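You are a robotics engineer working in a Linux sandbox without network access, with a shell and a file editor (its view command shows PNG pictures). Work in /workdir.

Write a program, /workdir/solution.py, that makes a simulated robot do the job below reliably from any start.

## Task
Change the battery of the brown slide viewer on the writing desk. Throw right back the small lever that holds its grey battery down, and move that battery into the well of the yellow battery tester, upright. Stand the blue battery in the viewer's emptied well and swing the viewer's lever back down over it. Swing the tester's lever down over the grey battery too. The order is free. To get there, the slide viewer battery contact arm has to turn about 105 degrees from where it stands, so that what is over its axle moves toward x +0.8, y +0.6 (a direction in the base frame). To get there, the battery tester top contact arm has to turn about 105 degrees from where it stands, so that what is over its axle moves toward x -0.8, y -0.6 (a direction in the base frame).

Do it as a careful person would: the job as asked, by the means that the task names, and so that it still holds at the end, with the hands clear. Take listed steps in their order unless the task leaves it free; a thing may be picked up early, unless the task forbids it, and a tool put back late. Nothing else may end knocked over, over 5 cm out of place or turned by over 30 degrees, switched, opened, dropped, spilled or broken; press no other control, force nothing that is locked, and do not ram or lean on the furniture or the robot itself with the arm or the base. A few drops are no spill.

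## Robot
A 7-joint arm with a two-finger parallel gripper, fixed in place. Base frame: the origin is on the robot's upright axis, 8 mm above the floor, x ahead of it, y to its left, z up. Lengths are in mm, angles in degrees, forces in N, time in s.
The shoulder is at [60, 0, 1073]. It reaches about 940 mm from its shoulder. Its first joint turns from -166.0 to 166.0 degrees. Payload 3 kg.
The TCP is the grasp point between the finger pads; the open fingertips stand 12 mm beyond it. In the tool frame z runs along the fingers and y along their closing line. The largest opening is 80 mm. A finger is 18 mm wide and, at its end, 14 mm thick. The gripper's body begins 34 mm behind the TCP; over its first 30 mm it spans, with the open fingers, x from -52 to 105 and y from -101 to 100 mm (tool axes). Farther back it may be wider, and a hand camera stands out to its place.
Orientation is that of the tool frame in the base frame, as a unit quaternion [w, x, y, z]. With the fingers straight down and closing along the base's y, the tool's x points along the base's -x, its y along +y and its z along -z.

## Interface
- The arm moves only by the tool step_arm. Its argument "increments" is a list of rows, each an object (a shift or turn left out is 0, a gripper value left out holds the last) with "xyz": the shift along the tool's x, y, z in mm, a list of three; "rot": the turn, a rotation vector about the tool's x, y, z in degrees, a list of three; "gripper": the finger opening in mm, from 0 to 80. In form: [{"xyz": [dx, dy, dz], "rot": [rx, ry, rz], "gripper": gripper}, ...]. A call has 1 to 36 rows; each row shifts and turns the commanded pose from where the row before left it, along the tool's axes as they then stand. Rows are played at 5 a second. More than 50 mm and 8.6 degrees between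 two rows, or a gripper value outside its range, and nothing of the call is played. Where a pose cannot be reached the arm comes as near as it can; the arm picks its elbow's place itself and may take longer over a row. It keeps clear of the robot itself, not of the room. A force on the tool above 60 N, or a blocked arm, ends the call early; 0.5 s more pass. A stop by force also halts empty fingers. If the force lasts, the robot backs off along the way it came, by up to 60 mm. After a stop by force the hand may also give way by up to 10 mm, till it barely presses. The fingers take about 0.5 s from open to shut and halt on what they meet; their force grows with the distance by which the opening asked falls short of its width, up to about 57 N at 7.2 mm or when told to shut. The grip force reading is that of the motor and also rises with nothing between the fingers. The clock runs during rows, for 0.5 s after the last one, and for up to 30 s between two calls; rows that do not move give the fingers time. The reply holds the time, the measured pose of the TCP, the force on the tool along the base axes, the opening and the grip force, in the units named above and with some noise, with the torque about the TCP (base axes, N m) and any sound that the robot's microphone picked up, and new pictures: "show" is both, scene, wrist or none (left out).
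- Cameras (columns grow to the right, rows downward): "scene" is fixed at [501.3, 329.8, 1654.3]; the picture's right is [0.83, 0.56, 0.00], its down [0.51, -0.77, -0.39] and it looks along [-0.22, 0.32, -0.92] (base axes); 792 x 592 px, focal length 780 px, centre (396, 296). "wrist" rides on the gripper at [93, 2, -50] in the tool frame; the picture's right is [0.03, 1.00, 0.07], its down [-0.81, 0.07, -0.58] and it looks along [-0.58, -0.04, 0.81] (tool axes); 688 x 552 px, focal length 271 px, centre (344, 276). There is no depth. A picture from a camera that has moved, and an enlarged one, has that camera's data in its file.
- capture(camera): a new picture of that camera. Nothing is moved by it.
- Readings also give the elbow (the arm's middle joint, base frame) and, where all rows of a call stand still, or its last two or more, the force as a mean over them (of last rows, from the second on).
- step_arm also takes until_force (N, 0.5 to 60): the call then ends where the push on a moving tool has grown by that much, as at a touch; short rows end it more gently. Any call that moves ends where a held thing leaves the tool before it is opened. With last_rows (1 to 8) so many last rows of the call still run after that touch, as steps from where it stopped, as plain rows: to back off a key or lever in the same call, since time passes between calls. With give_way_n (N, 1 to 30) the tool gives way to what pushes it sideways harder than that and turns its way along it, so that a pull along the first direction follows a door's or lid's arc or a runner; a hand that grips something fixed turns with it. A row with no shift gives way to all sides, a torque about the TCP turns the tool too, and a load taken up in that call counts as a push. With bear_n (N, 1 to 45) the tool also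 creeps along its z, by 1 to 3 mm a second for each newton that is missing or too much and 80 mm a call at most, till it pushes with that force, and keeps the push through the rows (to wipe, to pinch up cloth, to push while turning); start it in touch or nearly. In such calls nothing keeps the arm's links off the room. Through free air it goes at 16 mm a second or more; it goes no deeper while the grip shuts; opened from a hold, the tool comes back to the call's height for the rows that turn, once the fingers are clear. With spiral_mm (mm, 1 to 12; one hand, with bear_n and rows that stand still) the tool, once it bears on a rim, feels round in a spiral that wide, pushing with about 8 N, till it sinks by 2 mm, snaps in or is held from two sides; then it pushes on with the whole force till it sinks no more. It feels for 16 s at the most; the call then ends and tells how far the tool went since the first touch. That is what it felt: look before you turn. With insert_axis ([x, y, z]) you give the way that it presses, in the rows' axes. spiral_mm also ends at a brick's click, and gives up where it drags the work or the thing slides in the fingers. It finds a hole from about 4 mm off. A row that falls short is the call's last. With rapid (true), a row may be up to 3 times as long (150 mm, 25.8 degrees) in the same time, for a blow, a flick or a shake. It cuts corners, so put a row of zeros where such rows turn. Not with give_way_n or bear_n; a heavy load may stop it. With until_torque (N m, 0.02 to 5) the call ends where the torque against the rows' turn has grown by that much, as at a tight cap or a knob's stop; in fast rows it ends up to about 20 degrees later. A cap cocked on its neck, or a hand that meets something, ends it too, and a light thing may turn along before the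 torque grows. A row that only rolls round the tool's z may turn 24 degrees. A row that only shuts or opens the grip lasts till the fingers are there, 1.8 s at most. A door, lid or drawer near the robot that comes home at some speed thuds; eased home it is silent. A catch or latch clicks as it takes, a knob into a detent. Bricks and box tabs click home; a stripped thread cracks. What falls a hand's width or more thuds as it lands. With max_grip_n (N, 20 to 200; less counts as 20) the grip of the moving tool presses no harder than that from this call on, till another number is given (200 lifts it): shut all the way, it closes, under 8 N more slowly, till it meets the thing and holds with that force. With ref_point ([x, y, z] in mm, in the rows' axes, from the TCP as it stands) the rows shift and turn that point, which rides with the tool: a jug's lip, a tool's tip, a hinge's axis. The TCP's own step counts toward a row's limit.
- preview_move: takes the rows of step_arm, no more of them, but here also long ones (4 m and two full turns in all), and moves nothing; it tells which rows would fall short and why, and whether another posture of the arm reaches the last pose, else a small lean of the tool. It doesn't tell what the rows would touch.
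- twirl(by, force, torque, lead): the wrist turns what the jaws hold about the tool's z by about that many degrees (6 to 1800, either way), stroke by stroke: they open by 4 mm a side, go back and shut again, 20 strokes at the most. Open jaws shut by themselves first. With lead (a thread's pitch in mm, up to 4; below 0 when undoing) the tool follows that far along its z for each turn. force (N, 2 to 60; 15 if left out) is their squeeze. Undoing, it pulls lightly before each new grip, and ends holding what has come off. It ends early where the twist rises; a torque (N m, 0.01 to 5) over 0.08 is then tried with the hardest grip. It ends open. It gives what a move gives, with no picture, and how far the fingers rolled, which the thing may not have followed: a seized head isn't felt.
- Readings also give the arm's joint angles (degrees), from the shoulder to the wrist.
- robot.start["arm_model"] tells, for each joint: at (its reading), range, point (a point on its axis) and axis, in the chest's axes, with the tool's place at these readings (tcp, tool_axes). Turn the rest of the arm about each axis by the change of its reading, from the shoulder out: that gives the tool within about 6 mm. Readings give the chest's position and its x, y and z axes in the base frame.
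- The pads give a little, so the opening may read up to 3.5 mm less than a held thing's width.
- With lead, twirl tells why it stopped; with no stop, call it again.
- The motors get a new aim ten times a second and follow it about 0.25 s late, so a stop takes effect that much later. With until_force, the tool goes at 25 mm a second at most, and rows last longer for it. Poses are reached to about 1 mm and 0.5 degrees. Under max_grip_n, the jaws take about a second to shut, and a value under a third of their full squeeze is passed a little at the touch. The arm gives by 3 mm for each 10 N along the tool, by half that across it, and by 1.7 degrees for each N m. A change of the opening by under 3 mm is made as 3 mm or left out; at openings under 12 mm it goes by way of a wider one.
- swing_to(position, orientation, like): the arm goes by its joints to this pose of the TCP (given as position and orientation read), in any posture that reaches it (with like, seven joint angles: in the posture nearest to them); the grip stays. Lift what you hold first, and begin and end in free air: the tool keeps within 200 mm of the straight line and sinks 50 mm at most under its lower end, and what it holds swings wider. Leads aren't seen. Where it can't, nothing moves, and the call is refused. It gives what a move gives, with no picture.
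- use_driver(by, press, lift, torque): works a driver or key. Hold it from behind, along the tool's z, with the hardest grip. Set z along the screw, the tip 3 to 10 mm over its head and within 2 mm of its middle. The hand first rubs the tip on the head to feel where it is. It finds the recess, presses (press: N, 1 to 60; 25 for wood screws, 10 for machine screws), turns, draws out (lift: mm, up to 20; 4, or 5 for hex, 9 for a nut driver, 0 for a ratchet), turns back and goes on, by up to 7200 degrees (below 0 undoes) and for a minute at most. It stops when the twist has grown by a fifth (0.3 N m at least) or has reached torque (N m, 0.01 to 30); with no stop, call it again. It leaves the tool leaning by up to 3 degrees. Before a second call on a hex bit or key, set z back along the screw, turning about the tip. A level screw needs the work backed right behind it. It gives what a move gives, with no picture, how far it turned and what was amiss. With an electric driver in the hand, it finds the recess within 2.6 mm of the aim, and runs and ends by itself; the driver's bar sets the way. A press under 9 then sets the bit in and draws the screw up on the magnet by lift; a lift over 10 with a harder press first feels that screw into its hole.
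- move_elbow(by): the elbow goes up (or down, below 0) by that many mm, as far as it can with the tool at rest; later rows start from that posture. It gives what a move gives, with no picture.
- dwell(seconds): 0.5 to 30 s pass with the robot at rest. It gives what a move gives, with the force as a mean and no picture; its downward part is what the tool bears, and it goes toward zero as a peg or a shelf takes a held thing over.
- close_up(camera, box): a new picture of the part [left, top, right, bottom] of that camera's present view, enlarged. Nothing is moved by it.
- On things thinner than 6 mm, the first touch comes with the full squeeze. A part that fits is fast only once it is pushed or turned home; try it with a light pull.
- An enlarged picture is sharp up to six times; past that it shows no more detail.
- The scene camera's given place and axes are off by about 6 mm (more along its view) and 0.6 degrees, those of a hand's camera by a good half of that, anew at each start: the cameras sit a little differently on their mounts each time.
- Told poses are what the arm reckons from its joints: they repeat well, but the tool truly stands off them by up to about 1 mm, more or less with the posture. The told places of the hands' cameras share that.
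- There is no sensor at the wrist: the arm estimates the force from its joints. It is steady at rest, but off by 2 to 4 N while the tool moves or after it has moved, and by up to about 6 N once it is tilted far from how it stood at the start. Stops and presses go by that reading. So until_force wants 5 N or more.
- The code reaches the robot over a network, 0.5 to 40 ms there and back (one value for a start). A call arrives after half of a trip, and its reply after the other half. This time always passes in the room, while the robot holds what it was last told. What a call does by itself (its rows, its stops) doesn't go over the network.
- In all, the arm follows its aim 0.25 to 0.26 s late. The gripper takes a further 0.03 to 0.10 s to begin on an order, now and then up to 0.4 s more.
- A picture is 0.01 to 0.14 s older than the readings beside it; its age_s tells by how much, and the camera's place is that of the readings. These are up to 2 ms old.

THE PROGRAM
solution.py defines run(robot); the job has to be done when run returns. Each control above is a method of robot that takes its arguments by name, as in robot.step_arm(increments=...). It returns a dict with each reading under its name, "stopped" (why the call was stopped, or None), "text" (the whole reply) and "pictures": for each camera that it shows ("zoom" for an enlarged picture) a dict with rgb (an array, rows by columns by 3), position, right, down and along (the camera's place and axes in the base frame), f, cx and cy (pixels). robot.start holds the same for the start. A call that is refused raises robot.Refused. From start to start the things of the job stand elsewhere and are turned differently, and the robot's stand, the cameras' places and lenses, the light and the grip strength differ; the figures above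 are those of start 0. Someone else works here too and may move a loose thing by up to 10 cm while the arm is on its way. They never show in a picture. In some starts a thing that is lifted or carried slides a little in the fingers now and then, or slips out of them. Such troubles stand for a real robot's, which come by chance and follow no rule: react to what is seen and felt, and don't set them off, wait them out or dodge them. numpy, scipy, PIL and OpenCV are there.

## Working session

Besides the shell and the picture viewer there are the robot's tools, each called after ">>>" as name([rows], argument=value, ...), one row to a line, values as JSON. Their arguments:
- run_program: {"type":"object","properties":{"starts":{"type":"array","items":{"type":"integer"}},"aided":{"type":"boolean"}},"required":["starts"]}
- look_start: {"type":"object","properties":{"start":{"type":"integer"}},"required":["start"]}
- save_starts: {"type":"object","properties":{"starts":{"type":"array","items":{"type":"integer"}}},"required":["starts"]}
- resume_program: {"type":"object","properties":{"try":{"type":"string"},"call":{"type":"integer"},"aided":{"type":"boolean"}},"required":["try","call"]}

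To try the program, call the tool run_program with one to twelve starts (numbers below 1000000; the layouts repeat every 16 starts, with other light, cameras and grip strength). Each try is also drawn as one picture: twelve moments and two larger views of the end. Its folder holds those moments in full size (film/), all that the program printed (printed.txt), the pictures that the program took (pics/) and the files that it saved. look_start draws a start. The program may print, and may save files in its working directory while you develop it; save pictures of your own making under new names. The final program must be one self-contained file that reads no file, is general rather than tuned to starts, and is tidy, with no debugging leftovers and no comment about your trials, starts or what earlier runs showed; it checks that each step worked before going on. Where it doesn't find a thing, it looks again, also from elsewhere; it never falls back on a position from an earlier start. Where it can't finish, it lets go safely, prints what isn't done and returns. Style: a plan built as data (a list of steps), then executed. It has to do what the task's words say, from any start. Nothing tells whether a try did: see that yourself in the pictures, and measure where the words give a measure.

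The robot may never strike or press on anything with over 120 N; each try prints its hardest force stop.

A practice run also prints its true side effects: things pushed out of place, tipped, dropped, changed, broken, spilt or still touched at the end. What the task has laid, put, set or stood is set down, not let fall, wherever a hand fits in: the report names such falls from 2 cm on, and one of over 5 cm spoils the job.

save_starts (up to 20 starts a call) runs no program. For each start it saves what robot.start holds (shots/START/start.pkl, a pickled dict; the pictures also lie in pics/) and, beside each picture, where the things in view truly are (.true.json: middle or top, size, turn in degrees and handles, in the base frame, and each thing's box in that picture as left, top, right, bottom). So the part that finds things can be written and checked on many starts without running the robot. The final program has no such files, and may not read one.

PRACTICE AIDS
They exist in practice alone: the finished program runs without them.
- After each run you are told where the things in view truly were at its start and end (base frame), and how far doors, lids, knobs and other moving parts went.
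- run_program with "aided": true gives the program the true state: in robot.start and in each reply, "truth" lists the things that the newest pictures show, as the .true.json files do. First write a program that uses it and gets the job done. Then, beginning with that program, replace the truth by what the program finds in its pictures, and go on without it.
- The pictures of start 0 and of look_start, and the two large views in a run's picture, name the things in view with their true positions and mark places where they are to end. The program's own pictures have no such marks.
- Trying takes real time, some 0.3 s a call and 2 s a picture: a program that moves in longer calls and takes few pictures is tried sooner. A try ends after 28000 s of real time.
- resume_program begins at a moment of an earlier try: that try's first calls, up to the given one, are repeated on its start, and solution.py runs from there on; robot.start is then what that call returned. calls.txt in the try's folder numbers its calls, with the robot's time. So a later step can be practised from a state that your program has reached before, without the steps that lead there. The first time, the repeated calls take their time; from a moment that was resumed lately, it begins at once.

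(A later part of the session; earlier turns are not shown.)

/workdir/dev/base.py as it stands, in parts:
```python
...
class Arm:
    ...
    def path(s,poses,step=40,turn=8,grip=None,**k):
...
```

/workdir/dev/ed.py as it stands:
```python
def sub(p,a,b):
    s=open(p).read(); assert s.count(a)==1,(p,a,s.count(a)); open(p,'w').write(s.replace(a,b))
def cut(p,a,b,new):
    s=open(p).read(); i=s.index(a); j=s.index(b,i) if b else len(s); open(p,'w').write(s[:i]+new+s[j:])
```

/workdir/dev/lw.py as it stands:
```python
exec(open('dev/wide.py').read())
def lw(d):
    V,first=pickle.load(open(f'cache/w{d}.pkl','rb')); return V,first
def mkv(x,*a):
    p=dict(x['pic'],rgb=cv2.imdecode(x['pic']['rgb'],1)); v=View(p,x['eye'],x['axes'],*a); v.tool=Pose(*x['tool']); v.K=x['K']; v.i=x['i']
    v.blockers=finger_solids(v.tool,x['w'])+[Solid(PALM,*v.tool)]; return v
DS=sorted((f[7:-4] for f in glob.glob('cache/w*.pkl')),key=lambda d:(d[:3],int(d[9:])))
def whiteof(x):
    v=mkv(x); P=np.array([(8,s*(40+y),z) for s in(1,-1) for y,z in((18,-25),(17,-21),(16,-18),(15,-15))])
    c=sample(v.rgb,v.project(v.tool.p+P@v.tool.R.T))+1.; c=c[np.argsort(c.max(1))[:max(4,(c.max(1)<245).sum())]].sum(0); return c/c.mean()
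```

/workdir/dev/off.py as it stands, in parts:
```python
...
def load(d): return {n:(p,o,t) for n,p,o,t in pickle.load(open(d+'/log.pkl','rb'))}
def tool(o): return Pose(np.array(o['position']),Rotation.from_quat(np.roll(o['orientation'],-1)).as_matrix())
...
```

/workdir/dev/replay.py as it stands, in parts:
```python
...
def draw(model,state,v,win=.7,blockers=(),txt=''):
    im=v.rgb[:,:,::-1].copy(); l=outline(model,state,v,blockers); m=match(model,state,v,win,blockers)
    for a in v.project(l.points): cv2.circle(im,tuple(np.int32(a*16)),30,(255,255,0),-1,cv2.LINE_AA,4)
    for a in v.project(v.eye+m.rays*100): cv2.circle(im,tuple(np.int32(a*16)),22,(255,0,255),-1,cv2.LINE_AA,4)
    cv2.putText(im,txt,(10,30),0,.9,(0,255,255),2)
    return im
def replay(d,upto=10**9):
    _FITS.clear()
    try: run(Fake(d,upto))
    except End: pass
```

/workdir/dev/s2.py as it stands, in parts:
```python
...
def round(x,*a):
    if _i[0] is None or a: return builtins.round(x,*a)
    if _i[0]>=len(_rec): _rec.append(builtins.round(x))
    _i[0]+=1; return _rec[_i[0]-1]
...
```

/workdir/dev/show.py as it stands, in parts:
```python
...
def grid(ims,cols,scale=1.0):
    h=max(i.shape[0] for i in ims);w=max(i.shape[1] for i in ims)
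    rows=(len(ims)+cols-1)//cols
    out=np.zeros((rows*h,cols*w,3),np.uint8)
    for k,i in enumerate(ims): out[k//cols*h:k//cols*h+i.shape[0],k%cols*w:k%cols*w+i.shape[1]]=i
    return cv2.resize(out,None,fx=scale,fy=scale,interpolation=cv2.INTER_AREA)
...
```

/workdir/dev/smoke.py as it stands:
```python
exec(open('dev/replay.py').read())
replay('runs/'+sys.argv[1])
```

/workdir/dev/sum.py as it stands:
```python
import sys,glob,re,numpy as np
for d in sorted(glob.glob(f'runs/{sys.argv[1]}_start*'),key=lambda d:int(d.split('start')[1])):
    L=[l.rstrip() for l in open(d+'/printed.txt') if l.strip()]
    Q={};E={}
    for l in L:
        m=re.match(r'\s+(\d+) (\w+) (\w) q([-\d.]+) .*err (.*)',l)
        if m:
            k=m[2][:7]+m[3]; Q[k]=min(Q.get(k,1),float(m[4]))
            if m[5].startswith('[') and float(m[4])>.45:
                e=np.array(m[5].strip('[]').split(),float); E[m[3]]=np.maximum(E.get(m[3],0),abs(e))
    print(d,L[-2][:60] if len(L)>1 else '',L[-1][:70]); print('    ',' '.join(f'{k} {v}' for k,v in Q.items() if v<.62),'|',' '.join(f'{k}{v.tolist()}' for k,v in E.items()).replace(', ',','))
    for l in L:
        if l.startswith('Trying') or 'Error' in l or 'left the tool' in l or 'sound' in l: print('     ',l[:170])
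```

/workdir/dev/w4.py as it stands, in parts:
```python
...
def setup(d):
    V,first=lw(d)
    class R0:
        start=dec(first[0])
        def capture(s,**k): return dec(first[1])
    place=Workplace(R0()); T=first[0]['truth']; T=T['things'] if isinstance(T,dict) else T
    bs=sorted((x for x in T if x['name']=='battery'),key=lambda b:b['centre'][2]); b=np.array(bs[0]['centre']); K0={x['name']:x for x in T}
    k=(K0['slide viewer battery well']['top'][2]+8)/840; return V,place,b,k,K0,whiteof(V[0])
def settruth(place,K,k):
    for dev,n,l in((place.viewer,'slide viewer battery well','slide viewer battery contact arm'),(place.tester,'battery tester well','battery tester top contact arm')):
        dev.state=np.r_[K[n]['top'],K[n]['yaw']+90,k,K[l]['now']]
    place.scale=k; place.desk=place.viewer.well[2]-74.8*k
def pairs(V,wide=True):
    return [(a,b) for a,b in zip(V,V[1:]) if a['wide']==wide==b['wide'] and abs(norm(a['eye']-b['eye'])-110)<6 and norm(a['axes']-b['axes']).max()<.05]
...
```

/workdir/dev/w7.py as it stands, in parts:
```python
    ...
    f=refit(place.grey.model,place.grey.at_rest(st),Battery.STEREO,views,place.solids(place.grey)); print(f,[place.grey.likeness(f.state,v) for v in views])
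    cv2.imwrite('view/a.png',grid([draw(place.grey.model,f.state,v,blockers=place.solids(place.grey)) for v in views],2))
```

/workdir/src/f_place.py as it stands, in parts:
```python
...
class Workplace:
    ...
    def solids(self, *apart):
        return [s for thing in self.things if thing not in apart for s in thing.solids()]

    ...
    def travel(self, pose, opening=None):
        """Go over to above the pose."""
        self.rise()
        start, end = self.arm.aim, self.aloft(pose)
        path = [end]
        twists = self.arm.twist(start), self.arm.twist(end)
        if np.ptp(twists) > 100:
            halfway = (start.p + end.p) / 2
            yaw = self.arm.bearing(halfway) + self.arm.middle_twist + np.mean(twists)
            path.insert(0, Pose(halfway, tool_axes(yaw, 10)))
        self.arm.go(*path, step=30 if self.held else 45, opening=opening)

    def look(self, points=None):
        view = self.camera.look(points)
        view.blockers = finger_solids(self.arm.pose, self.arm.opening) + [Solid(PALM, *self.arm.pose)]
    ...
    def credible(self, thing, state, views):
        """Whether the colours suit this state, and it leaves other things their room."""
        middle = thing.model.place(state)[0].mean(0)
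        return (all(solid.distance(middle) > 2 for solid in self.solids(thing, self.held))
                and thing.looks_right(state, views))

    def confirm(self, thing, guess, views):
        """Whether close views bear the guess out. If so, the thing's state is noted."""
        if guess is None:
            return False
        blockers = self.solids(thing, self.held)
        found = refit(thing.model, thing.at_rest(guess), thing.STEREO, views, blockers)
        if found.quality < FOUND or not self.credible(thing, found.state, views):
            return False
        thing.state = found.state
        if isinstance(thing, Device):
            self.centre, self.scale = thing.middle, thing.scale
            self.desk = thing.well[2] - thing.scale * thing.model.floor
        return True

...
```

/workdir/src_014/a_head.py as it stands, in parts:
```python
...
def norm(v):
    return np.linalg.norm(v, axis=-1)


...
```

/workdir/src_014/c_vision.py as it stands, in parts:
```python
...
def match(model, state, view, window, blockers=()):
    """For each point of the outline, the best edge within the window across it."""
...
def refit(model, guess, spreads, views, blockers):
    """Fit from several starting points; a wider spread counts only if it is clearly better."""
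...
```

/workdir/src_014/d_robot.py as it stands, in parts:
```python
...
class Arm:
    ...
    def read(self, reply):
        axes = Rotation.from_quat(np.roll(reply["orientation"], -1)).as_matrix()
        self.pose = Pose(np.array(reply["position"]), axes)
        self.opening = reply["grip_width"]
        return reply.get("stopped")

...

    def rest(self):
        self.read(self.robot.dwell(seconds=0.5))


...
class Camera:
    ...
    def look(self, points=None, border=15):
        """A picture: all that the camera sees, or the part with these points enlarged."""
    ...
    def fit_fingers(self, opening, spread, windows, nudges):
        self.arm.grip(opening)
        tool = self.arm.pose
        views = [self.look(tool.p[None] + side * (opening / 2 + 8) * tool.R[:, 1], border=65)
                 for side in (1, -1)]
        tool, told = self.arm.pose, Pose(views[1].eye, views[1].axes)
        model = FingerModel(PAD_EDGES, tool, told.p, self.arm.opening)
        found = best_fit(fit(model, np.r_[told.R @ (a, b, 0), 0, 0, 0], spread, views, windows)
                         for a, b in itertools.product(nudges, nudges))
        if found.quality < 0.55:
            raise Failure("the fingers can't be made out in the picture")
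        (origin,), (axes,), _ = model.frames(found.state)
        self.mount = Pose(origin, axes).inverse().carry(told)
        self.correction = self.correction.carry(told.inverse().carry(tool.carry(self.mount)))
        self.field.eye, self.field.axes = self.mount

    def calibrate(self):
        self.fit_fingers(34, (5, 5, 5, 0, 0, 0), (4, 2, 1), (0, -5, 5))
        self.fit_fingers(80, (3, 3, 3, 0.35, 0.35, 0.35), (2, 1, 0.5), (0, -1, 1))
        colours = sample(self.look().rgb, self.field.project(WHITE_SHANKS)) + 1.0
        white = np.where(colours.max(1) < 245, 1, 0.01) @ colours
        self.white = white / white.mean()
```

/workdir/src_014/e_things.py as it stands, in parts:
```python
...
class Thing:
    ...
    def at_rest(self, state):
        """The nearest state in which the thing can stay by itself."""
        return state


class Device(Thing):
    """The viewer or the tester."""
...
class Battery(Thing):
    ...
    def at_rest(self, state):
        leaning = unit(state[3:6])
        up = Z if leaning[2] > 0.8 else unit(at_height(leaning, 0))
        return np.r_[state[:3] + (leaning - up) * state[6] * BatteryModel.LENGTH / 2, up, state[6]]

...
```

```bash
cd /workdir && python dev/sum.py 014 | uniq -c | cut -c1-200 | head -70; grep -A25 "STEP stand the blue" runs/014_start27/printed.txt | cut -c1-170
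```

```text
      1 runs/014_start17 Not done: move the grey battery into the tester; stand the b calls 700 pics 226 real 3582 cpu 721 t 1414.3
      1      confirmT 0.14 | T[7.7,3.2,14.6,0.6,1.6] V[1.3,0.5,0.5,0.4,1.1] B[0.9,0.7,0.6,0.0] H[0.5,0.7,0.6,0.0]
      6       Trying to move the grey battery into the tester: the battery tester is nowhere to be seen
      1 runs/014_start18 Not done: move the grey battery into the tester; stand the b calls 414 pics 127 real 2800 cpu 515 t 918.8
      1      confirmT 0.56 | T[2.1,1.0,3.4,0.5,1.3] V[1.2,0.5,0.5,0.6,1.2] B[1.1,0.8,0.6,0.0] H[0.2,0.2,0.5,1.0]
      3       Trying to move the grey battery into the tester: the battery tester is nowhere to be seen
      3       Trying to move the grey battery into the tester: the arm falls short of its aim
      1 runs/014_start27 Not done: move the grey battery into the tester; stand the b calls 460 pics 143 real 2582 cpu 458 t 903.5
      1       | T[1.4,0.9,0.7,0.4,1.5] V[1.3,0.9,1.2,0.6,1.2] B[0.7,0.3,1.2,0.0] H[0.8,0.8,1.0,1.0]
      3       Trying to move the grey battery into the tester: the battery tester is nowhere to be seen
      3       Trying to move the grey battery into the tester: the arm falls short of its aim
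      1 runs/014_start28 Not done: move the grey battery into the tester; stand the b calls 665 pics 214 real 3302 cpu 601 t 1266.8
      1      confirmT 0.17 | T[4.3,3.5,9.1,0.5,1.6] V[1.4,0.9,0.5,0.3,1.5] B[0.7,1.5,0.7,0.0] H[1.2,1.6,0.5,1.0]
      6       Trying to move the grey battery into the tester: the battery tester is nowhere to be seen
      1 runs/014_start29 Not done: move the grey battery into the tester; stand the b calls 447 pics 137 real 2841 cpu 520 t 935.3
      1      confirmT 0.5 | T[6.2,3.5,11.1,0.8,1.7] V[1.1,0.5,0.8,0.4,1.0] B[0.7,0.3,1.0,0.0] H[0.4,0.7,0.9,0.0]
      2       Trying to move the grey battery into the tester: the battery tester is nowhere to be seen
      4       Trying to move the grey battery into the tester: the arm falls short of its aim
      1 runs/014_start30 Not done: move the grey battery into the tester; stand the b calls 334 pics 100 real 1521 cpu 247 t 556.6
      1      confirmT 0.46 | T[8.5,3.4,16.0,0.5,2.3] V[0.8,0.7,1.0,0.9,1.3] B[1.0,0.5,0.2,0.0] H[1.3,1.4,1.0,1.0]
      2       Trying to move the grey battery into the tester: the battery tester is nowhere to be seen
      4       Trying to move the grey battery into the tester: the arm falls short of its aim
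      1 runs/014_start31 Not done: move the grey battery into the tester; stand the b calls 714 pics 230 real 3468 cpu 669 t 1369.8
      1      confirmT 0.07 trackV 0.58 | T[2.0,0.6,0.9,0.1,1.5] V[1.6,1.0,0.8,0.6,1.9] B[0.8,0.6,0.5,1.0] H[1.1,1.0,0.4,1.0]
      6       Trying to move the grey battery into the tester: the battery tester is nowhere to be seen
      1 runs/014_start32 Not done: move the grey battery into the tester; stand the b calls 728 pics 234 real 3122 cpu 534 t 1233.9
      1      confirmT 0.13 | T[8.0,3.9,15.8,0.4,1.5] V[1.4,0.3,1.1,0.4,0.9] B[0.4,0.5,0.8,0.0] H[0.4,0.7,0.8,0.0]
      4       Trying to measure where the hand camera sits: the fingers can't be made out in the picture
      6       Trying to move the grey battery into the tester: the battery tester is nowhere to be seen
      1 runs/014_start33 Not done: move the grey battery into the tester; stand the b calls 772 pics 250 real 3766 cpu 755 t 1525.9
      1      confirmT 0.46 | T[13.3,6.0,28.2,0.3,2.5] V[1.1,1.5,0.3,0.5,1.5] B[1.6,0.8,1.1,0.0] H[1.1,1.4,0.5,0.0]
      6       Trying to move the grey battery into the tester: the battery tester is nowhere to be seen
      1 runs/014_start34 Not done: move the grey battery into the tester; stand the b calls 719 pics 232 real 3970 cpu 897 t 1593.4
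      1      confirmT 0.04 | T[2.5,1.5,1.3,0.6,2.7] V[2.5,0.9,0.5,1.4,1.2] B[1.7,0.9,2.1,0.0] H[1.1,1.5,1.6,0.0]
      6       Trying to move the grey battery into the tester: the battery tester is nowhere to be seen
      1 runs/014_start35 Not done: move the grey battery into the tester; stand the b calls 707 pics 228 real 3102 cpu 508 t 1194.4
      1       | T[1.1,0.3,1.0,0.6,2.2] V[0.9,0.8,1.0,0.5,1.4] B[0.9,0.9,0.3,0.0] H[0.5,0.7,0.3,0.0]
      6       Trying to move the grey battery into the tester: the battery tester is nowhere to be seen
      1 runs/014_start49 Not done: measure where the hand camera sits; find the teste calls 45 pics 14 real 53 cpu 2 t 36.5
      1       | 
      6       Trying to measure where the hand camera sits: the fingers can't be made out in the picture
```

```bash
cd /workdir && python - <<'EOF'
import sys; sys.path.insert(0,'/workdir/dev')
from ed import *
sub('src/f_place.py','> 2 for solid in self.solids(thing, self.held))','> 2 for solid in self.solids(thing, self.grey, self.blue))')
sub('src/f_place.py','and it leaves other things their room','and no device stands in its place')
EOF
cat > dev/k1.py <<'EOF'
exec(open('dev/replay.py').read())
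ims=[]; _bf=best_fit; _fit=fit; last={}
def fit(model,g,s,views,w,*a,**k):
    last.update(m=model,v=views); return _fit(model,g,s,views,w,*a,**k)
def best_fit(f):
    F=list(f); r=_bf(F)
    if isinstance(last['m'],FingerModel):
        print('   q',np.array([x.quality for x in F])*100,r.state,file=sys.stderr)
        for v in last['v']: ims.append(draw(last['m'],r.state,v,txt='%s q%.2f'%(d,r.quality)))
    return r
for d,n in (('014_start49',12),('014_start32',12)):
    with contextlib.redirect_stdout(io.StringIO()): replay('runs/'+d,n)
cv2.imwrite('view/a.png',grid(ims,4,.6))
EOF
python dev/k1.py
```

```text
   q [18.9 23.2 22.4 17.7 22.6 19.4 15.2  9.2 23.8] [-0.4  3.7  4.1  0.   0.   0. ]
   q [38.1 26.7  8.4 40.2 43.9 12.2  8.7  7.9 18.4] [ 2.5 -3.6 -5.4  0.   0.   0. ]
```

View /workdir/view/a.png

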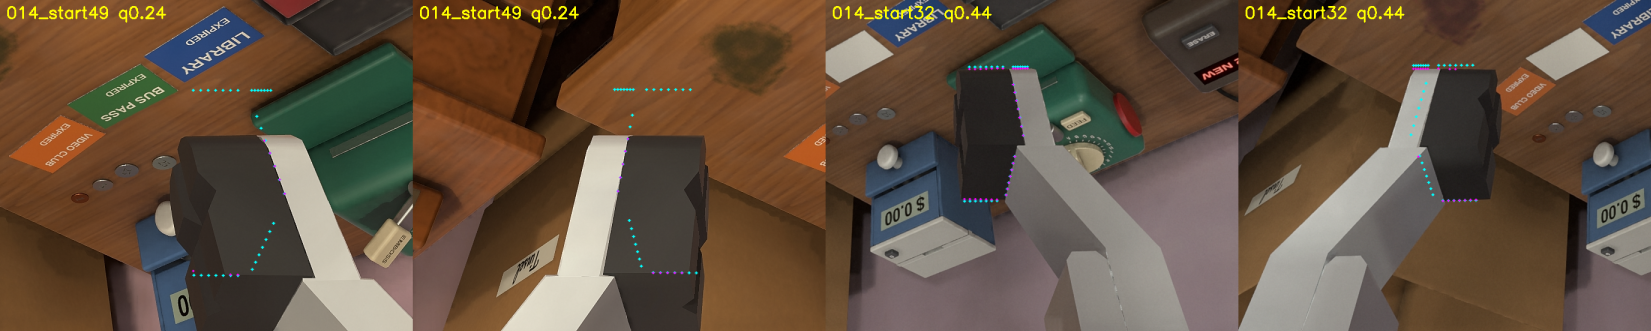

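```bash
cd /workdir && python - <<'EOF'
import sys; sys.path.insert(0,'/workdir/dev')
from ed import *
sub('src/d_robot.py','''        found = best_fit(fit(model, np.r_[told.R @ (a, b, 0), 0, 0, 0], spread, views, windows)
                         for a, b in itertools.product(nudges, nudges))''','''        found = best_fit(fit(model, np.r_[told.R @ nudge, 0, 0, 0], spread, views, windows)
                         for nudge in itertools.product(nudges, repeat=3))''')
sub('src/d_robot.py','(4, 2, 1), (0, -5, 5))','(4, 2, 1), (0, -4, 4, -8, 8, -13, 13))')
sub('src/d_robot.py','''        views = [self.look(tool.p[None] + side * (opening / 2 + 8) * tool.R[:, 1], border=65)''','''        border = 60 + 3 * max(nudges)
        views = [self.look(tool.p[None] + side * (opening / 2 + 8) * tool.R[:, 1], border)''')
EOF
cat > dev/k2.py <<'EOF'
exec(open('dev/replay.py').read())
ims=[]; _bf=best_fit; _fit=fit; last={}
def fit(model,g,s,views,w,*a,**k):
    last.update(m=model,v=views); return _fit(model,g,s,views,w,*a,**k)
def best_fit(f):
    t=_tm.time(); F=list(f); r=_bf(F)
    if isinstance(last['m'],FingerModel):
        print(' q%.2f n%d'%(r.quality,sum(norm(x.state-r.state)<1.5 for x in F)),r.state[:3]@last['v'][1].axes,r.state[3:] if r.state[3] else '','%.0fs'%(_tm.time()-t),end='',file=sys.stderr)
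    return r
for d in sys.argv[1:]:
    print(d[5:],end='',file=sys.stderr)
    with contextlib.redirect_stdout(io.StringIO()): replay(d,11)
    print(file=sys.stderr)
EOF
(python dev/k2.py runs/014_start* runs/010_start[1-6] 2>t.txt)& python dev/k2.py runs/013_start* runs/010_start{7,8,9,10,11,12} 2>v.txt; wait; cat t.txt v.txt
```

```text
014_start17 q0.86 n20 [-0.   2.   4.4]  4s q0.98 n27 [-0.  -0.3 -0.3] [ 0.4 -0.1 -0.2] 0s
014_start18 q0.96 n16 [ 6.4 -0.7 -5.4]  4s q0.97 n27 [ 0.1 -0.  -0.4] [ 0.   0.  -0.1] 0s
014_start27 q0.96 n22 [-0.7  0.8  0.6]  5s q0.99 n27 [-0.1 -0.1 -0.5] [-0.1  0.1  0.1] 0s
014_start28 q0.97 n20 [ 5.6 -1.1 -1.4]  4s q0.98 n27 [-0.1 -0.1 -0.5] [0.  0.  0.1] 0s
014_start29 q0.92 n22 [-1.8  1.9 -3.9]  4s q0.97 n27 [-0.  -0.4 -0.3] [-0.  -0.1  0.1] 0s
014_start30 q0.98 n17 [-1.4 -1.8  5.2]  4s q0.97 n27 [ 0.3 -0.1 -0.5] [-0.   0.  -0.1] 0s
014_start31 q0.84 n19 [-0.1  1.2  1.3]  4s q0.98 n27 [ 0.2 -0.  -0.4] [ 0.2  0.1 -0.3] 0s
014_start32 q0.88 n16 [-3.1  0.2  8.9]  4s
014_start33 q0.89 n17 [3.1 4.4 3.5]  5s q0.98 n27 [ 0.1 -0.2 -0.1] [-0.2 -0.1  0.1] 0s
014_start34 q0.89 n22 [0.9 3.4 2.4]  4s q0.97 n27 [ 0.  -0.4 -0.3] [-0.2 -0.1  0. ] 0s
014_start35 q0.97 n22 [-0.2 -2.4 -7.2]  4s q0.98 n27 [-0.2 -0.2 -0.5] [0.  0.1 0. ] 0s
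014_start49 q0.87 n8 [ 3.5  5.4 -9.6]  4s
010_start1 q0.98 n21 [-1.5  1.5 -0.4]  4s q0.88 n27 [-0.1 -0.2 -0. ] [ 0.  -0.1  0.1] 0s
010_start2 q0.95 n18 [ 2.3 -2.4  2.3]  4s q0.98 n27 [ 0.1 -0.1 -0.7] [-0.1  0.1  0.1] 0s
010_start3 q0.96 n19 [-1.6  2.   3.3]  4s q0.98 n27 [ 0.1 -0.  -0.5] [ 0.1  0.1 -0.1] 0s
010_start4 q0.96 n23 [-0.1  0.1 -0.4]  4s q0.97 n27 [ 0.  -0.2 -0.5] [-0.1  0.1  0.1] 0s
010_start5 q0.95 n20 [ 2.9  1.3 -7.4]  4s q0.97 n27 [-0.1 -0.3 -0.2] [ 0.2 -0.1  0. ] 0s
010_start6 q0.91 n21 [ 3.4  4.5 -5.5]  4s q0.95 n27 [-0.1 -0.3 -0.1] [-0.  -0.1  0.1] 0s
013_start16 q0.96 n20 [-0.5  0.9 -2.4]  4s q0.98 n27 [ 0.2 -0.2 -0.5] [-0.1  0.  -0. ] 0s
013_start17 q0.86 n20 [-0.   2.   4.4]  4s q0.98 n27 [-0.  -0.3 -0.3] [ 0.4 -0.1 -0.2] 0s
013_start18 q0.96 n17 [ 6.4 -0.7 -5.4]  4s q0.97 n27 [ 0.1 -0.  -0.4] [ 0.1  0.1 -0.2] 0s
013_start19 q0.95 n25 [0.4 1.7 0. ]  4s q0.98 n27 [-0.1 -0.2 -0.2] [-0.  -0.1  0.1] 0s
013_start20 q0.98 n20 [ 1.1 -1.2  1.7]  4s q0.97 n27 [-0.1 -0.  -0.1] [ 0.1 -0.   0.1] 0s
013_start21 q0.90 n17 [-0.8 -2.2 -2. ]  4s q0.98 n27 [-0.  -0.1 -0.4] [ 0.3  0.1 -0.1] 0s
013_start22 q0.86 n20 [ 2.1  0.1 -2.9]  4s q0.98 n27 [ 0.  -0.3 -0.3] [ 0.3 -0.  -0.2] 0s
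013_start23 q0.87 n17 [-0.8  2.6  1.2]  4s q0.97 n27 [ 0.1 -0.4 -0.4] [-0.3 -0.   0.1] 0s
013_start24 q0.92 n15 [0.9 3.9 5.2]  5s q0.98 n27 [ 0.1 -0.3 -0.3] [ 0.2 -0.1 -0.1] 1s
013_start25 q0.96 n19 [2.9 1.2 3.1]  5s q0.98 n27 [ 0.  -0.2 -0.2] [-0.1 -0.   0. ] 0s
013_start26 q0.90 n19 [ 1.4  1.2 -3. ]  4s q0.97 n27 [ 0.1 -0.5 -0.4] [-0.2 -0.1  0. ] 0s
013_start27 q0.96 n22 [-0.7  0.8  0.6]  4s q0.99 n27 [-0.1 -0.1 -0.5] [-0.1  0.1  0.1] 0s
010_start7 q0.96 n17 [-2.3 -1.6 -3.7]  4s q0.98 n27 [ 0.1 -0.2 -0.3] [ 0.  -0.  -0.1] 0s
010_start8 q0.92 n23 [-0.3 -0.6  3.1]  4s q0.97 n27 [ 0.2  0.  -0.1] [-0.3  0.   0.1] 0s
010_start9 q0.94 n17 [ 0.7 -0.4 -8.9]  4s q0.98 n27 [ 0.1 -0.3 -0.4] [ 0.  -0.1 -0.1] 0s
010_start10 q0.95 n19 [-0.7 -2.   2. ]  4s q0.98 n27 [ 0.1 -0.   0. ] [ 0.1 -0.  -0.1] 0s
010_start11 q0.98 n26 [-4.1  1.9 -2.5]  4s q0.98 n27 [-0.1 -0.2 -0.3] [ 0. -0.  0.] 0s
010_start12 q0.95 n19 [-1.6  1.4  1.2]  4s q0.99 n27 [ 0.1 -0.3 -0.4] [-0.1 -0.1  0. ] 0s
```

```bash
cd /workdir && cat > dev/j1.py <<'EOF'
import pickle,sys,numpy as np
np.set_printoptions(precision=0,suppress=True,linewidth=200)
for d in sys.argv[1:]:
    L=pickle.load(open(d+'/rec.pkl','rb')); print(d, L[0][2]['arm_model']['range'])
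    S=[i for i,(n,k,o) in enumerate(L) if n=='step_arm' and 'short' in o['text']]
    print(S[:20])
    A=[i for i,(n,k,o) in enumerate(L) if n=='step_arm']
    for i in [a for a in A if a<S[0]][-3:]+[a for a in A if a>=S[0]][:6]:
        n,k,o=L[i]; print(i,len(k['increments']),np.array(o['position']),np.array(o['joint angles']),[l[:230] for l in o['text'].split('\n') if 'short' in l])
EOF
python dev/j1.py runs/014_start30 runs/014_start27 runs/014_start29 runs/014_start18
```

```text
runs/014_start30 [[-164.0, 164.0], [-99.0, 99.0], [-164.0, 164.0], [6.0, 174.0], [-164.0, 164.0], [-33.0, 179.0], [-209.0, 119.0]]
[308, 309, 310, 315, 316, 317, 322, 323, 324, 329, 330, 331]
298 20 [ 586.   28. 1102.] [ 90. -32. -76. 118. -32.  73.  29.] []
301 3 [ 583.  -79. 1105.] [ 82. -36. -76. 117. -36.  76.  20.] []
305 13 [ 478.  459. 1008.] [164. -51. -98. 103. -52.  76.  30.] []
308 3 [ 471.  465. 1008.] [164. -61. -92. 102. -61.  83.  34.] ['out of reach, approached as far as the arm can: row 1 (row 1: joint 1 at its end (1 is at the shoulder); short by 28.0 mm and 0.0 degrees)']
309 3 [ 471.  465. 1008.] [164. -61. -92. 102. -61.  83.  34.] ['out of reach, approached as far as the arm can: row 1 (row 1: joint 1 at its end (1 is at the shoulder); short by 33.0 mm and 0.0 degrees)']
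310 3 [ 470.  466. 1008.] [164. -61. -92. 102. -61.  83.  34.] ['out of reach, approached as far as the arm can: row 1 (row 1: joint 1 at its end (1 is at the shoulder); short by 33.0 mm and 0.0 degrees)']
312 1 [ 477.  459. 1007.] [163. -61. -92. 103. -62.  82.  34.] []
315 3 [ 469.  467. 1007.] [164. -60. -92. 103. -62.  82.  35.] ['out of reach, approached as far as the arm can: row 1 (row 1: joint 1 at its end (1 is at the shoulder); short by 25.0 mm and 0.0 degrees)']
316 3 [ 469.  467. 1007.] [164. -60. -92. 103. -62.  82.  35.] ['out of reach, approached as far as the arm can: row 1 (row 1: joint 1 at its end (1 is at the shoulder); short by 32.0 mm and 0.0 degrees)']
runs/014_start27 [[-164.0, 164.0], [-99.0, 99.0], [-164.0, 164.0], [6.0, 174.0], [-164.0, 164.0], [-33.0, 179.0], [-209.0, 119.0]]
[441, 442, 443, 448, 449, 450, 455, 456, 457]
432 15 [ 559.  251. 1093.] [124. -22. -89. 113. -23.  69. -59.] []
435 3 [ 665.  276. 1093.] [ 156.  -37. -114.   86.  -34.   79.  -59.] []
438 6 [511. 448. 995.] [164. -55. -99. 100. -56.  77.  22.] []
441 3 [497. 458. 995.] [164. -65. -91. 100. -66.  85.  28.] ['out of reach, approached as far as the arm can: row 1 (row 1: joint 1 at its end (1 is at the shoulder); short by 20.0 mm and 0.0 degrees)']
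442 3 [496. 458. 995.] [164. -64. -92. 100. -65.  83.  27.] ['out of reach, approached as far as the arm can: row 1 (row 1: joint 1 at its end (1 is at the shoulder); short by 30.0 mm and 0.0 degrees)']
443 3 [494. 459. 995.] [164. -64. -92. 101. -65.  83.  27.] ['out of reach, approached as far as the arm can: row 1 (row 1: joint 1 at its end (1 is at the shoulder); short by 29.0 mm and 0.0 degrees)']
445 1 [509. 451. 995.] [163. -64. -92.  99. -64.  84.  25.] []
448 3 [499. 458. 994.] [164. -66. -91. 100. -66.  85.  27.] ['out of reach, approached as far as the arm can: row 1 (row 1: joint 1 at its end (1 is at the shoulder); short by 25.0 mm and 0.0 degrees)']
449 3 [499. 458. 995.] [164. -67. -90. 100. -68.  86.  28.] ['out of reach, approached as far as the arm can: row 1 (row 1: joint 1 at its end (1 is at the shoulder); short by 33.0 mm and 0.0 degrees)']
runs/014_start29 [[-164.0, 164.0], [-99.0, 99.0], [-164.0, 164.0], [6.0, 174.0], [-164.0, 164.0], [-33.0, 179.0], [-209.0, 119.0]]
[428, 429, 430, 432, 433, 434, 436, 437, 438, 440, 441, 442, 444, 445, 446]
419 14 [ 576.  200. 1020.] [ 126.  -19. -101.  121.  -22.   57.  -60.] []
422 3 [ 685.  212. 1021.] [ 151.  -36. -120.   95.  -33.   68.  -58.] []
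425 10 [514. 396. 895.] [ 162.  -46. -115.  112.  -52.   57.   53.] []
428 3 [492. 457. 894.] [164. -80. -93. 104. -81.  85.  66.] ['out of reach, approached as far as the arm can: row 2 (row 2: joint 1 at its end (1 is at the shoulder); short by 8.0 mm and 0.0 degrees)']
429 2 [492. 457. 894.] [164. -86. -89. 103. -85.  90.  67.] ['out of reach, approached as far as the arm can: row 1 (row 1: joint 1 at its end (1 is at the shoulder); short by 22.0 mm and 0.0 degrees)']
430 1 [492. 457. 894.] [164. -86. -89. 103. -85.  90.  67.] ['out of reach, approached as far as the arm can: row 1 (row 1: joint 1 at its end (1 is at the shoulder); short by 44.0 mm and 0.0 degrees)']
432 1 [492. 457. 894.] [164. -86. -89. 103. -85.  90.  67.] ['out of reach, approached as far as the arm can: row 1 (row 1: joint 1 at its end (1 is at the shoulder); short by 30.0 mm and 4.0 degrees)']
433 1 [492. 457. 894.] [164. -86. -89. 103. -85.  90.  67.] ['out of reach, approached as far as the arm can: row 1 (row 1: joint 1 at its end (1 is at the shoulder); short by 30.0 mm and 4.0 degrees)']
434 1 [492. 457. 894.] [164. -86. -89. 103. -85.  90.  67.] ['out of reach, approached as far as the arm can: row 1 (row 1: joint 1 at its end (1 is at the shoulder); short by 30.0 mm and 4.0 degrees)']
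runs/014_start18 [[-164.0, 164.0], [-99.0, 99.0], [-164.0, 164.0], [6.0, 174.0], [-164.0, 164.0], [-33.0, 179.0], [-209.0, 119.0]]
[395, 396, 397, 402, 403, 404, 409, 410, 411]
385 20 [ 588.   -0. 1038.] [ 90. -21. -85. 124. -25.  61.  25.] []
388 3 [ 576. -110. 1038.] [ 78. -26. -84. 124. -29.  62.  16.] []
392 13 [501. 433. 924.] [ 164.  -52. -108.  107.  -56.   66.   52.] []
395 3 [489. 459. 924.] [164. -77. -92. 103. -77.  86.  61.] ['out of reach, approached as far as the arm can: row 1 (row 1: joint 1 at its end (1 is at the shoulder); short by 9.0 mm and 0.0 degrees)']
396 2 [489. 459. 924.] [164. -77. -92. 103. -77.  86.  61.] ['out of reach, approached as far as the arm can: row 1 (row 1: joint 1 at its end (1 is at the shoulder); short by 41.0 mm and 0.0 degrees)']
397 2 [489. 459. 924.] [164. -77. -92. 103. -77.  86.  61.] ['out of reach, approached as far as the arm can: row 1 (row 1: joint 1 at its end (1 is at the shoulder); short by 41.0 mm and 0.0 degrees)']
399 1 [501. 434. 926.] [160. -76. -91. 106. -77.  85.  59.] []
402 3 [489. 459. 925.] [164. -77. -91. 103. -77.  86.  61.] ['out of reach, approached as far as the arm can: row 1 (row 1: joint 1 at its end (1 is at the shoulder); short by 8.0 mm and 0.0 degrees)']
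403 2 [488. 459. 925.] [164. -77. -91. 103. -77.  86.  61.] ['out of reach, approached as far as the arm can: row 1 (row 1: joint 1 at its end (1 is at the shoulder); short by 41.0 mm and 0.0 degrees)']
```

```bash
cd /workdir && cat > dev/j2.py <<'EOF'
import pickle,sys,numpy as np
np.set_printoptions(precision=0,suppress=True,linewidth=200)
for d in sys.argv[2:]:
    L=pickle.load(open(d+'/rec.pkl','rb'))
    A=[(i,o) for i,(n,k,o) in enumerate(L) if n in('step_arm','start','swing_to','move_elbow')]
    Q=np.array([o['joint angles'] for i,o in A])
    print(d[5:],Q.min(0),Q.max(0))
    if sys.argv[1]=='v':
        for i,o in A[::2]:
            p=np.array(o['position']); print('%d:r%.0f b%.0f q%.0f,%.0f,%.0f'%(i,np.hypot(p[0]-60,p[1]),np.degrees(np.arctan2(p[1],p[0]-60)),*o['joint angles'][:3]),end=' | ')
        print()
EOF
python dev/j2.py n runs/013_start*; python dev/j2.py v runs/014_start30
```

```text
013_start16 [ 60. -30. -28.  51. -11.   4. -10.] [ 95.  62.   2. 157.  26.  70.  87.]
013_start17 [ 33. -25. -58.  50. -12.   7. -93.] [136.  65.  14. 141.  38.  80.  91.]
013_start18 [ -38.  -99.  -95.   53.  -78.   -2. -103.] [164.  59.  53. 174.  38. 103. 101.]
013_start19 [ 28.  -4. -18.  81. -35. -10. -16.] [ 88.  57.  25. 125.   1.  60. 108.]
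013_start20 [ -2. -20. -10.  72. -59.   5. -13.] [ 62.  54.  48. 143.  10.  63.  83.]
013_start21 [ 16. -23. -15.  57. -34.  -1. -69.] [ 86.  68.  45. 147.  15.  80. 120.]
013_start22 [ 38. -26. -13.  58. -24.   9.  -7.] [ 71.  46.  22. 138.   2.  78.  42.]
013_start23 [ 37. -10. -18.  61. -39.   2.  -6.] [ 85.  57.  25. 137.   5.  66.  84.]
013_start24 [ 32. -31. -27.  54.  -6.   0. -22.] [ 88.  70.  10. 148.  19.  69. 100.]
013_start25 [ 45. -19. -22.  68. -19.   5. -14.] [ 86.  39.   6. 129.  17.  77. 107.]
013_start26 [ 44. -32. -16.  52. -19.   4.  -6.] [ 86.  58.  16. 144.   9.  73.  82.]
013_start27 [ 17. -42. -21.  75. -32.   9. -82.] [ 93.  40.  45. 144.  23.  76.  85.]
014_start30 [ 41. -62. -98.  68. -62.   3. -88.] [164.  43.  28. 149.  31.  84. 114.]
0:r441 b107 q74,-24,28 | 7:r441 b107 q74,-24,28 | 17:r536 b66 q62,-4,3 | 23:r611 b48 q54,13,-7 | 29:r738 b69 q71,38,-2 | 35:r693 b61 q64,29,-3 | 41:r702 b66 q67,33,-1 | 47:r700 b66 q82,28,-16 | 49:r706 b66 q68,35,-2 | 51:r706 b66 q68,34,-2 | 55:r705 b66 q80,27,-14 | 57:r717 b66 q67,36,-1 | 61:r716 b66 q78,27,-12 | 63:r732 b65 q66,39,-1 | 65:r732 b65 q66,39,-1 | 69:r731 b65 q77,29,-12 | 71:r748 b65 q66,43,-2 | 75:r746 b65 q66,41,-1 | 79:r622 b48 q51,16,-4 | 85:r737 b69 q69,38,-0 | 91:r716 b66 q75,28,-9 | 97:r715 b66 q77,31,-11 | 101:r715 b66 q75,20,-8 | 105:r649 b53 q60,21,-7 | 111:r650 b53 q59,28,-5 | 115:r649 b53 q60,24,-6 | 117:r627 b58 q62,17,-4 | 123:r567 b47 q53,2,-6 | 129:r465 b64 q66,-16,-2 | 135:r627 b58 q61,17,-4 | 141:r463 b41 q50,-16,-8 | 147:r617 b47 q54,15,-7 | 153:r554 b77 q74,-0,2 | 159:r567 b29 q46,2,-17 | 165:r623 b47 q62,17,-17 | 171:r348 b61 q70,-38,-8 | 177:r621 b48 q66,17,-20 | 183:r691 b81 q86,26,-7 | 189:r689 b24 q49,29,-33 | 195:r529 b102 q92,-4,10 | 201:r527 b3 q52,-7,-47 | 208:r621 b47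 q71,18,-26 | 214:r567 b58 q78,2,-21 | 220:r622 b48 q73,18,-28 | 226:r465 b64 q86,-17,-21 | 232:r628 b58 q79,18,-23 | 238:r463 b41 q72,-18,-28 | 244:r614 b47 q75,17,-30 | 250:r554 b77 q95,-0,-18 | 256:r567 b30 q69,3,-40 | 262:r623 b47 q86,22,-43 | 268:r348 b61 q94,-43,-27 | 274:r617 b48 q95,24,-52 | 280:r690 b81 q110,30,-38 | 286:r691 b24 q63,37,-56 | 292:r531 b102 q126,-4,-24 | 298:r526 b3 q90,-32,-76 | 305:r621 b48 q164,-51,-98 | 309:r621 b49 q164,-61,-92 | 312:r620 b48 q163,-61,-92 | 316:r620 b49 q164,-60,-92 | 319:r621 b48 q163,-60,-92 | 323:r620 b49 q164,-61,-91 | 326:r620 b48 q163,-61,-91 | 330:r621 b49 q164,-61,-92 | 333:r440 b107 q131,-23,-21 | 
```

```bash
cd /workdir && sed -n '280,288p' runs/014_start30/calls.txt | cut -c1-150; cat > solution.py <<'EOF'
import numpy as np
def run(robot):
    def show(n,o): print(n,o['t'],o['position'],o['joint angles'],o['elbow'],o.get('stopped'),[l for l in o.get('text','').split('\n') if ':' not in l[:25]])
    o=robot.start; show('start',o); print(o.keys())
    for by in (150,150,-40,-60,200):
        try: o=robot.move_elbow(by=by); show('elbow %d'%by,o)
        except robot.Refused as e: print('refused',e)
    o=robot.move_elbow(by=-100); show('down',o)
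    q=o['joint angles']; p=o['position']
    o=robot.swing_to(position=p,orientation=o['orientation'],like=[float(np.degrees(np.arctan2(p[1],p[0]-60))),0,0,q[3],0,q[5],q[6]]); show('swing',o)
EOF
```

```text
280 469.1 s step_arm
281 470.1 s dwell
282 470.1 s capture
283 471.2 s step_arm
284 472.2 s dwell
285 472.2 s capture
286 481.8 s step_arm
287 482.8 s dwell
288 482.8 s capture
```

>>> resume_program(try="014_start30", call=286, aided=true)

```text
start 30: the program ran to its end; ended at 495 s after 7 calls; force stops 0; side effects: none; picture: runs/015_start30/film.png
truly, at the start (base frame, mm): slide viewer battery contact arm middle [352.0, 653.0, 930.0], turned to 2.3 degrees (shut 0.0, open 110.0); battery middle [353.0, 654.0, 899.0], turned -49.0 degrees; battery tester well top [449.0, 519.0, 823.0], turned -41.0 degrees; television stand middle [-493.0, 1632.0, 315.0], turned -41.0 degrees; battery tester top contact arm middle [468.0, 541.0, 900.0], turned to 110.0 degrees (shut 0.0, open 110.0); battery middle [160.0, 787.0, 821.0], turned 168.0 degrees; slide viewer battery well top [353.0, 654.0, 872.0], turned -49.0 degrees
truly, at the end (base frame, mm): 
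truly, parts that move: slide viewer battery contact arm turns from 0 (shut) to 110 (open) degrees: 2.3 at the start, 2 to 110 on the way, 110 at the end; battery tester top contact arm turns from 0 (shut) to 110 (open) degrees: 110 at the start, 110 to 110 on the way, 110 at the end; slide viewer light button slides from 0 (shut) to 3 (open) mm: -0 at the start, -0 to -0 on the way, -0 at the end; battery tester test button slides from 0 (shut) to 3 (open) mm: -0 at the start, -0 to -0 on the way, -0 at the end; adding machine zero button slides from 0 (shut) to 3 (open) mm: -0 at the start, -0 to -0 on the way, -0 at the end; adding machine one button slides from 0 (shut) to 3 (open) mm: -0 at the start, -0 to -0 on the way, -0 at the end; adding machine two button slides from 0 (shut) to 3 (open) mm: -0 at the start, -0 to -0 on the way, -0 at the end; adding machine plus button slides from 0 (shut) to 3 (open) mm: -0 at the start, -0 to -0 on the way, -0 at the end
start 481.8 [689.5, 284.5, 1102.8] [63.4, 37.1, -56.1, 77.1, 30.7, 81.6, -12.3] [223.0, 171.9, 1297.0] None ["joints allow a turn about the tool's z of: [140.0, -210.0]"]
dict_keys(['stopped', 'text', 't', 'position', 'orientation', 'contact_force', 'torque', 'grip_width', 'finger_force', 'joint angles', 'elbow', "joints allow a turn about the tool's z of", 'chest position', 'chest axes', 'truth', 'pictures', 'arm_model'])
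elbow 150 483.5 [689.5, 284.8, 1103.0] [35.9, 26.3, -15.2, 78.3, 7.0, 76.5, 0.0] [244.1, 106.1, 1321.0] None ['out of reach, approached as far as the arm can: row 1']
elbow 150 484.3 [689.5, 285.0, 1102.7] [36.0, 26.3, -15.3, 78.3, 7.0, 76.5, 0.0] [243.9, 106.9, 1320.8] None ['out of reach, approached as far as the arm can: row 1']
elbow -40 486.2 [689.5, 285.2, 1102.6] [68.0, 43.0, -66.3, 76.3, 39.0, 84.8, -15.8] [220.1, 194.1, 1281.9] None []
elbow -60 487.5 [689.3, 285.1, 1102.6] [72.5, 61.6, -89.9, 74.2, 62.7, 97.6, -24.0] [222.0, 240.0, 1223.1] None []
elbow 200 489.6 [689.9, 284.4, 1102.8] [43.0, 27.5, -24.7, 78.1, 11.5, 77.0, -2.4] [238.8, 119.0, 1319.1] None ['out of reach, approached as far as the arm can: row 1']
down 491.8 [689.4, 285.9, 1103.2] [72.4, 61.6, -89.9, 74.1, 62.6, 97.6, -23.9] [223.0, 239.9, 1223.0] None []
swing 494.8 [689.2, 286.7, 1103.4] [31.1, 25.8, -8.7, 78.2, 4.1, 76.3, 1.8] [247.0, 98.0, 1321.9] None []
```

```bash
cd /workdir && python - <<'EOF'
import glob,re,numpy as np
R=[]
for d in sorted(glob.glob('runs/014_start*')):
    for l in open(d+'/printed.txt'):
        m=re.match(r'\s+(\d+) confirm (\w) q([-\d.]+) .* k ([\d.]+) .*moved ([\d.]+) err \[(.*)\]',l)
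        if m:
            e=np.array(m[6].split(),float); R.append((float(m[3]),norm:=np.linalg.norm(e[:3]),float(m[5]),d[-2:],m[1],m[2],m[4]))
for lo,hi in ((.45,.5),(.5,.55),(.55,.6),(.6,.65),(.65,.7),(.7,.75),(.75,.8),(.8,1)):
    X=[r for r in R if lo<=r[0]<hi]; print(lo,len(X),sorted((round(r[1],1),r[3],r[4],r[5]) for r in X)[-6:])
EOF
```

```text
0.45 11 [(np.float64(11.5), '30', '21', 'T'), (np.float64(14.7), '33', '21', 'T'), (np.float64(15.4), '33', '52', 'T'), (np.float64(16.4), '33', '61', 'T'), (np.float64(18.4), '30', '26', 'T'), (np.float64(31.8), '33', '56', 'T')]
0.5 13 [(np.float64(15.0), '32', '41', 'T'), (np.float64(15.7), '17', '34', 'T'), (np.float64(16.0), '33', '46', 'T'), (np.float64(17.8), '32', '20', 'T'), (np.float64(17.8), '32', '35', 'T'), (np.float64(18.1), '32', '29', 'T')]
0.55 9 [(np.float64(8.9), '28', '40', 'T'), (np.float64(9.2), '32', '43', 'T'), (np.float64(9.2), '33', '30', 'T'), (np.float64(9.3), '29', '22', 'T'), (np.float64(10.7), '28', '45', 'T'), (np.float64(12.9), '29', '35', 'T')]
0.6 17 [(np.float64(2.2), '34', '27', 'T'), (np.float64(2.2), '34', '45', 'T'), (np.float64(2.3), '34', '18', 'T'), (np.float64(2.5), '34', '1', 'V'), (np.float64(2.6), '34', '43', 'T'), (np.float64(2.8), '34', '34', 'T')]
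0.65 29 [(np.float64(2.1), '34', '47', 'T'), (np.float64(2.2), '34', '19', 'T'), (np.float64(2.3), '34', '2', 'V'), (np.float64(2.4), '34', '0', 'T'), (np.float64(2.5), '34', '38', 'T'), (np.float64(2.6), '34', '23', 'T')]
0.7 34 [(np.float64(2.0), '17', '50', 'T'), (np.float64(2.0), '17', '51', 'T'), (np.float64(2.1), '34', '20', 'T'), (np.float64(2.2), '17', '49', 'T'), (np.float64(2.2), '34', '55', 'T'), (np.float64(2.5), '17', '52', 'T')]
0.75 126 [(np.float64(2.2), '17', '31', 'T'), (np.float64(2.2), '17', '38', 'T'), (np.float64(2.3), '17', '43', 'T'), (np.float64(2.4), '17', '22', 'T'), (np.float64(2.5), '17', '0', 'T'), (np.float64(2.5), '17', '28', 'T')]
0.8 131 [(np.float64(1.8), '31', '50', 'T'), (np.float64(1.9), '31', '22', 'T'), (np.float64(2.0), '31', '54', 'T'), (np.float64(2.1), '31', '0', 'T'), (np.float64(2.1), '31', '43', 'T'), (np.float64(2.2), '31', '18', 'T')]
```

```bash
cd /workdir && cat > dev/w8.py <<'EOF'
import sys; sys.argv=[0,'x']+sys.argv[1:]
exec(open('dev/w4.py').read())
rng=np.random.default_rng(0)
for d in DS[int(sys.argv[2])::4]:
    V,place,b,k,K0,w=setup(d); out=[]
    for (a,c),n in zip(pairs(V,False)[:2],('tester','viewer')):
        K=dict(K0,**a['K']); settruth(place,K,k); views=[mkv(a,w),mkv(c,w)]; dev=getattr(place,n); tr=dev.state.copy()
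        eye=(views[0].eye+views[1].eye)/2
        for f in (-.1,.1,.05):
            g=tr.copy(); g[:3]+=f*(tr[:3]-eye)+rng.normal(size=3)*1.5; g[4]*=1+f
            r=[]
            for S in (Device.STEREO,Device.STEREO+((8,8,12,3,.05,4),)):
                F=refit(dev.model,g,S,views,place.solids(dev)); r.append('%.2f/%.0f'%(F.quality,norm(F.state[:3]-tr[:3])))
            F=fit(dev.model,g,dev.ROUGH,views,(10,6,6,3,1.5),place.solids(dev)); F=refit(dev.model,F.state,Device.STEREO,views,place.solids(dev)); r.append('%.2f/%.0f'%(F.quality,norm(F.state[:3]-tr[:3])))
            out.append(' '.join(r)+' |')
    print(d[9:],*out,flush=True)
EOF
(timeout 570 python dev/w8.py 0 > t.txt) & (timeout 570 python dev/w8.py 1 > v.txt); wait; cat t.txt v.txt
```

```text
1 0.67/3 0.67/3 0.71/3 | 0.61/1 0.70/3 0.70/3 | 0.70/2 0.70/2 0.70/3 | 0.47/23 0.77/3 0.77/2 | 0.56/21 0.56/21 0.77/2 | 0.76/2 0.76/2 0.77/2 |
5 0.73/1 0.73/1 0.75/1 | 0.67/1 0.67/1 0.75/1 | 0.75/1 0.75/1 0.75/1 | 0.46/13 0.46/13 0.73/1 | 0.66/1 0.66/1 0.74/1 | 0.72/1 0.72/1 0.73/1 |
9 0.53/31 0.53/31 0.81/1 | 0.77/2 0.77/2 0.81/1 | 0.80/1 0.80/1 0.81/1 | 0.54/19 0.54/19 0.54/14 | 0.66/2 0.66/2 0.74/2 | 0.73/2 0.73/2 0.74/2 |
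16 0.52/21 0.52/21 0.81/1 | 0.78/1 0.78/1 0.81/1 | 0.80/1 0.80/1 0.81/1 | 0.52/16 0.52/16 0.79/1 | 0.34/20 0.34/20 0.79/1 | 0.79/1 0.79/1 0.80/1 |
20 0.47/29 0.47/29 0.78/2 | 0.71/2 0.71/2 0.78/2 | 0.75/2 0.75/2 0.78/2 | 0.50/17 0.72/1 0.73/1 | 0.48/21 0.48/21 0.73/1 | 0.72/2 0.72/2 0.73/1 |
24 0.81/2 0.81/2 0.84/1 | 0.81/0 0.81/0 0.84/1 | 0.83/1 0.83/1 0.84/1 | 0.54/20 0.54/20 0.79/1 | 0.78/1 0.78/1 0.79/1 | 0.79/1 0.79/1 0.79/1 |
2 0.51/31 0.51/31 0.84/2 | 0.54/31 0.83/2 0.83/2 | 0.82/2 0.82/2 0.83/2 | 0.48/21 0.48/21 0.76/2 | 0.72/3 0.72/3 0.76/2 | 0.75/2 0.75/2 0.76/2 |
6 0.72/2 0.72/2 0.78/2 | 0.53/31 0.78/2 0.78/2 | 0.76/2 0.76/2 0.79/2 | 0.49/17 0.49/17 0.76/1 | 0.71/2 0.71/2 0.76/1 | 0.76/1 0.76/1 0.77/1 |
10 0.72/3 0.82/1 0.82/1 | 0.52/31 0.82/1 0.82/1 | 0.81/1 0.81/1 0.82/1 | 0.54/18 0.54/18 0.54/17 | 0.50/25 0.76/0 0.76/0 | 0.75/0 0.75/0 0.77/0 |
17 0.73/3 0.73/3 0.80/2 | 0.52/30 0.80/2 0.80/2 | 0.78/2 0.78/2 0.80/2 | 0.52/5 0.75/1 0.75/1 | 0.48/25 0.48/25 0.75/1 | 0.74/1 0.74/1 0.75/1 |
21 0.49/33 0.49/33 0.81/1 | 0.73/2 0.73/2 0.81/1 | 0.79/2 0.79/2 0.81/1 | 0.70/2 0.70/2 0.72/1 | 0.69/1 0.69/1 0.72/1 | 0.71/1 0.71/1 0.72/1 |
25 0.50/26 0.80/1 0.80/1 | 0.75/2 0.75/2 0.80/1 | 0.79/2 0.79/2 0.80/1 | 0.55/20 0.55/20 0.76/1 | 0.58/2 0.76/1 0.75/1 | 0.73/1 0.73/1 0.75/1 |
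```

```bash
cd /workdir && python - <<'EOF'
import sys; sys.path.insert(0,'/workdir/dev')
from ed import *
sub('src/f_place.py','''        found = refit(thing.model, thing.at_rest(guess), thing.STEREO, views, blockers)
''','''        rough = fit(thing.model, guess, thing.ROUGH, views, (10, 10, 6, 6, 3, 1.5), blockers)
        found = best_fit(refit(thing.model, thing.at_rest(state), thing.STEREO, views, blockers)
                         for state in (guess, rough.state))
''')
sub('src/d_robot.py','np.r_[told.R @ nudge, 0, 0, 0]','np.r_[told.R @ nudge, 0, 0, 0]')
sub('src/d_robot.py','for nudge in itertools.product(nudges, repeat=3))','for nudge in itertools.product(nudges, nudges, np.multiply(nudges, 1.8)))')
sub('src/d_robot.py','(0, -4, 4, -8, 8, -13, 13))','(0, -3, 3, -6, 6, -9, 9))')
sub('src/d_robot.py','border = 60 + 3 * max(nudges)','border = 60 + 4 * max(nudges)')
sub('src/d_robot.py','''        self.opening = reply["grip_width"]
''','''        self.opening, self.joints = reply["grip_width"], reply["joint angles"]
''')
sub('src/d_robot.py','''    def rest(self):''','''    def lift_elbow(self):
        """Bring the elbow back up if it has wandered off sideways."""
        if abs(self.joints[2]) > 40:
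            self.read(self.robot.move_elbow(by=200))
            self.aim = self.pose

    def rest(self):''')
sub('src/f_place.py','''opening=opening)

    def look(''','''opening=opening)
        self.arm.lift_elbow()

    def look(''')
EOF
for s in 20 21 23; do grep -B3 -A3 -E "T q.* (-| )([7-9]|1[0-9])\.[0-9 ]\]$" runs/013_start$s/printed.txt | cut -c1-150; echo; done; grep -B3 -A3 -E "V q.* (-| )([5-9]|1[0-9])\.[0-9 ]\]$" runs/013_start25/printed.txt | cut -c1-150
```

```text
  stroke to 27 pitch 0
    call 250 t 267.5 [439.9, 589.5, 1003.3] F [1.0, -0.3, 0.5] w 17.1 36.2 q4 85.3  []
    call 252 t 270.3 [428.2, 580.1, 989.1] F [0.5, 0.1, 0.1] w 32.1 0.0 q4 114.2  []
  41 track V q0.71 [440.1 590.  911.2] yaw 39.1 k 1.080 ang 31.4 moved 0.7 err [-0.7  0.5  0.2  0.1  6. ]
  stroke to 15 pitch 0
    call 257 t 274.8 [431.4, 582.6, 992.4] F [2.0, -0.9, 0.9] w 17.1 36.0 q4 88.8  []
    call 259 t 277.6 [426.6, 579.5, 982.5] F [0.6, -0.1, 0.2] w 32.0 0.1 q4 106.5  []
```

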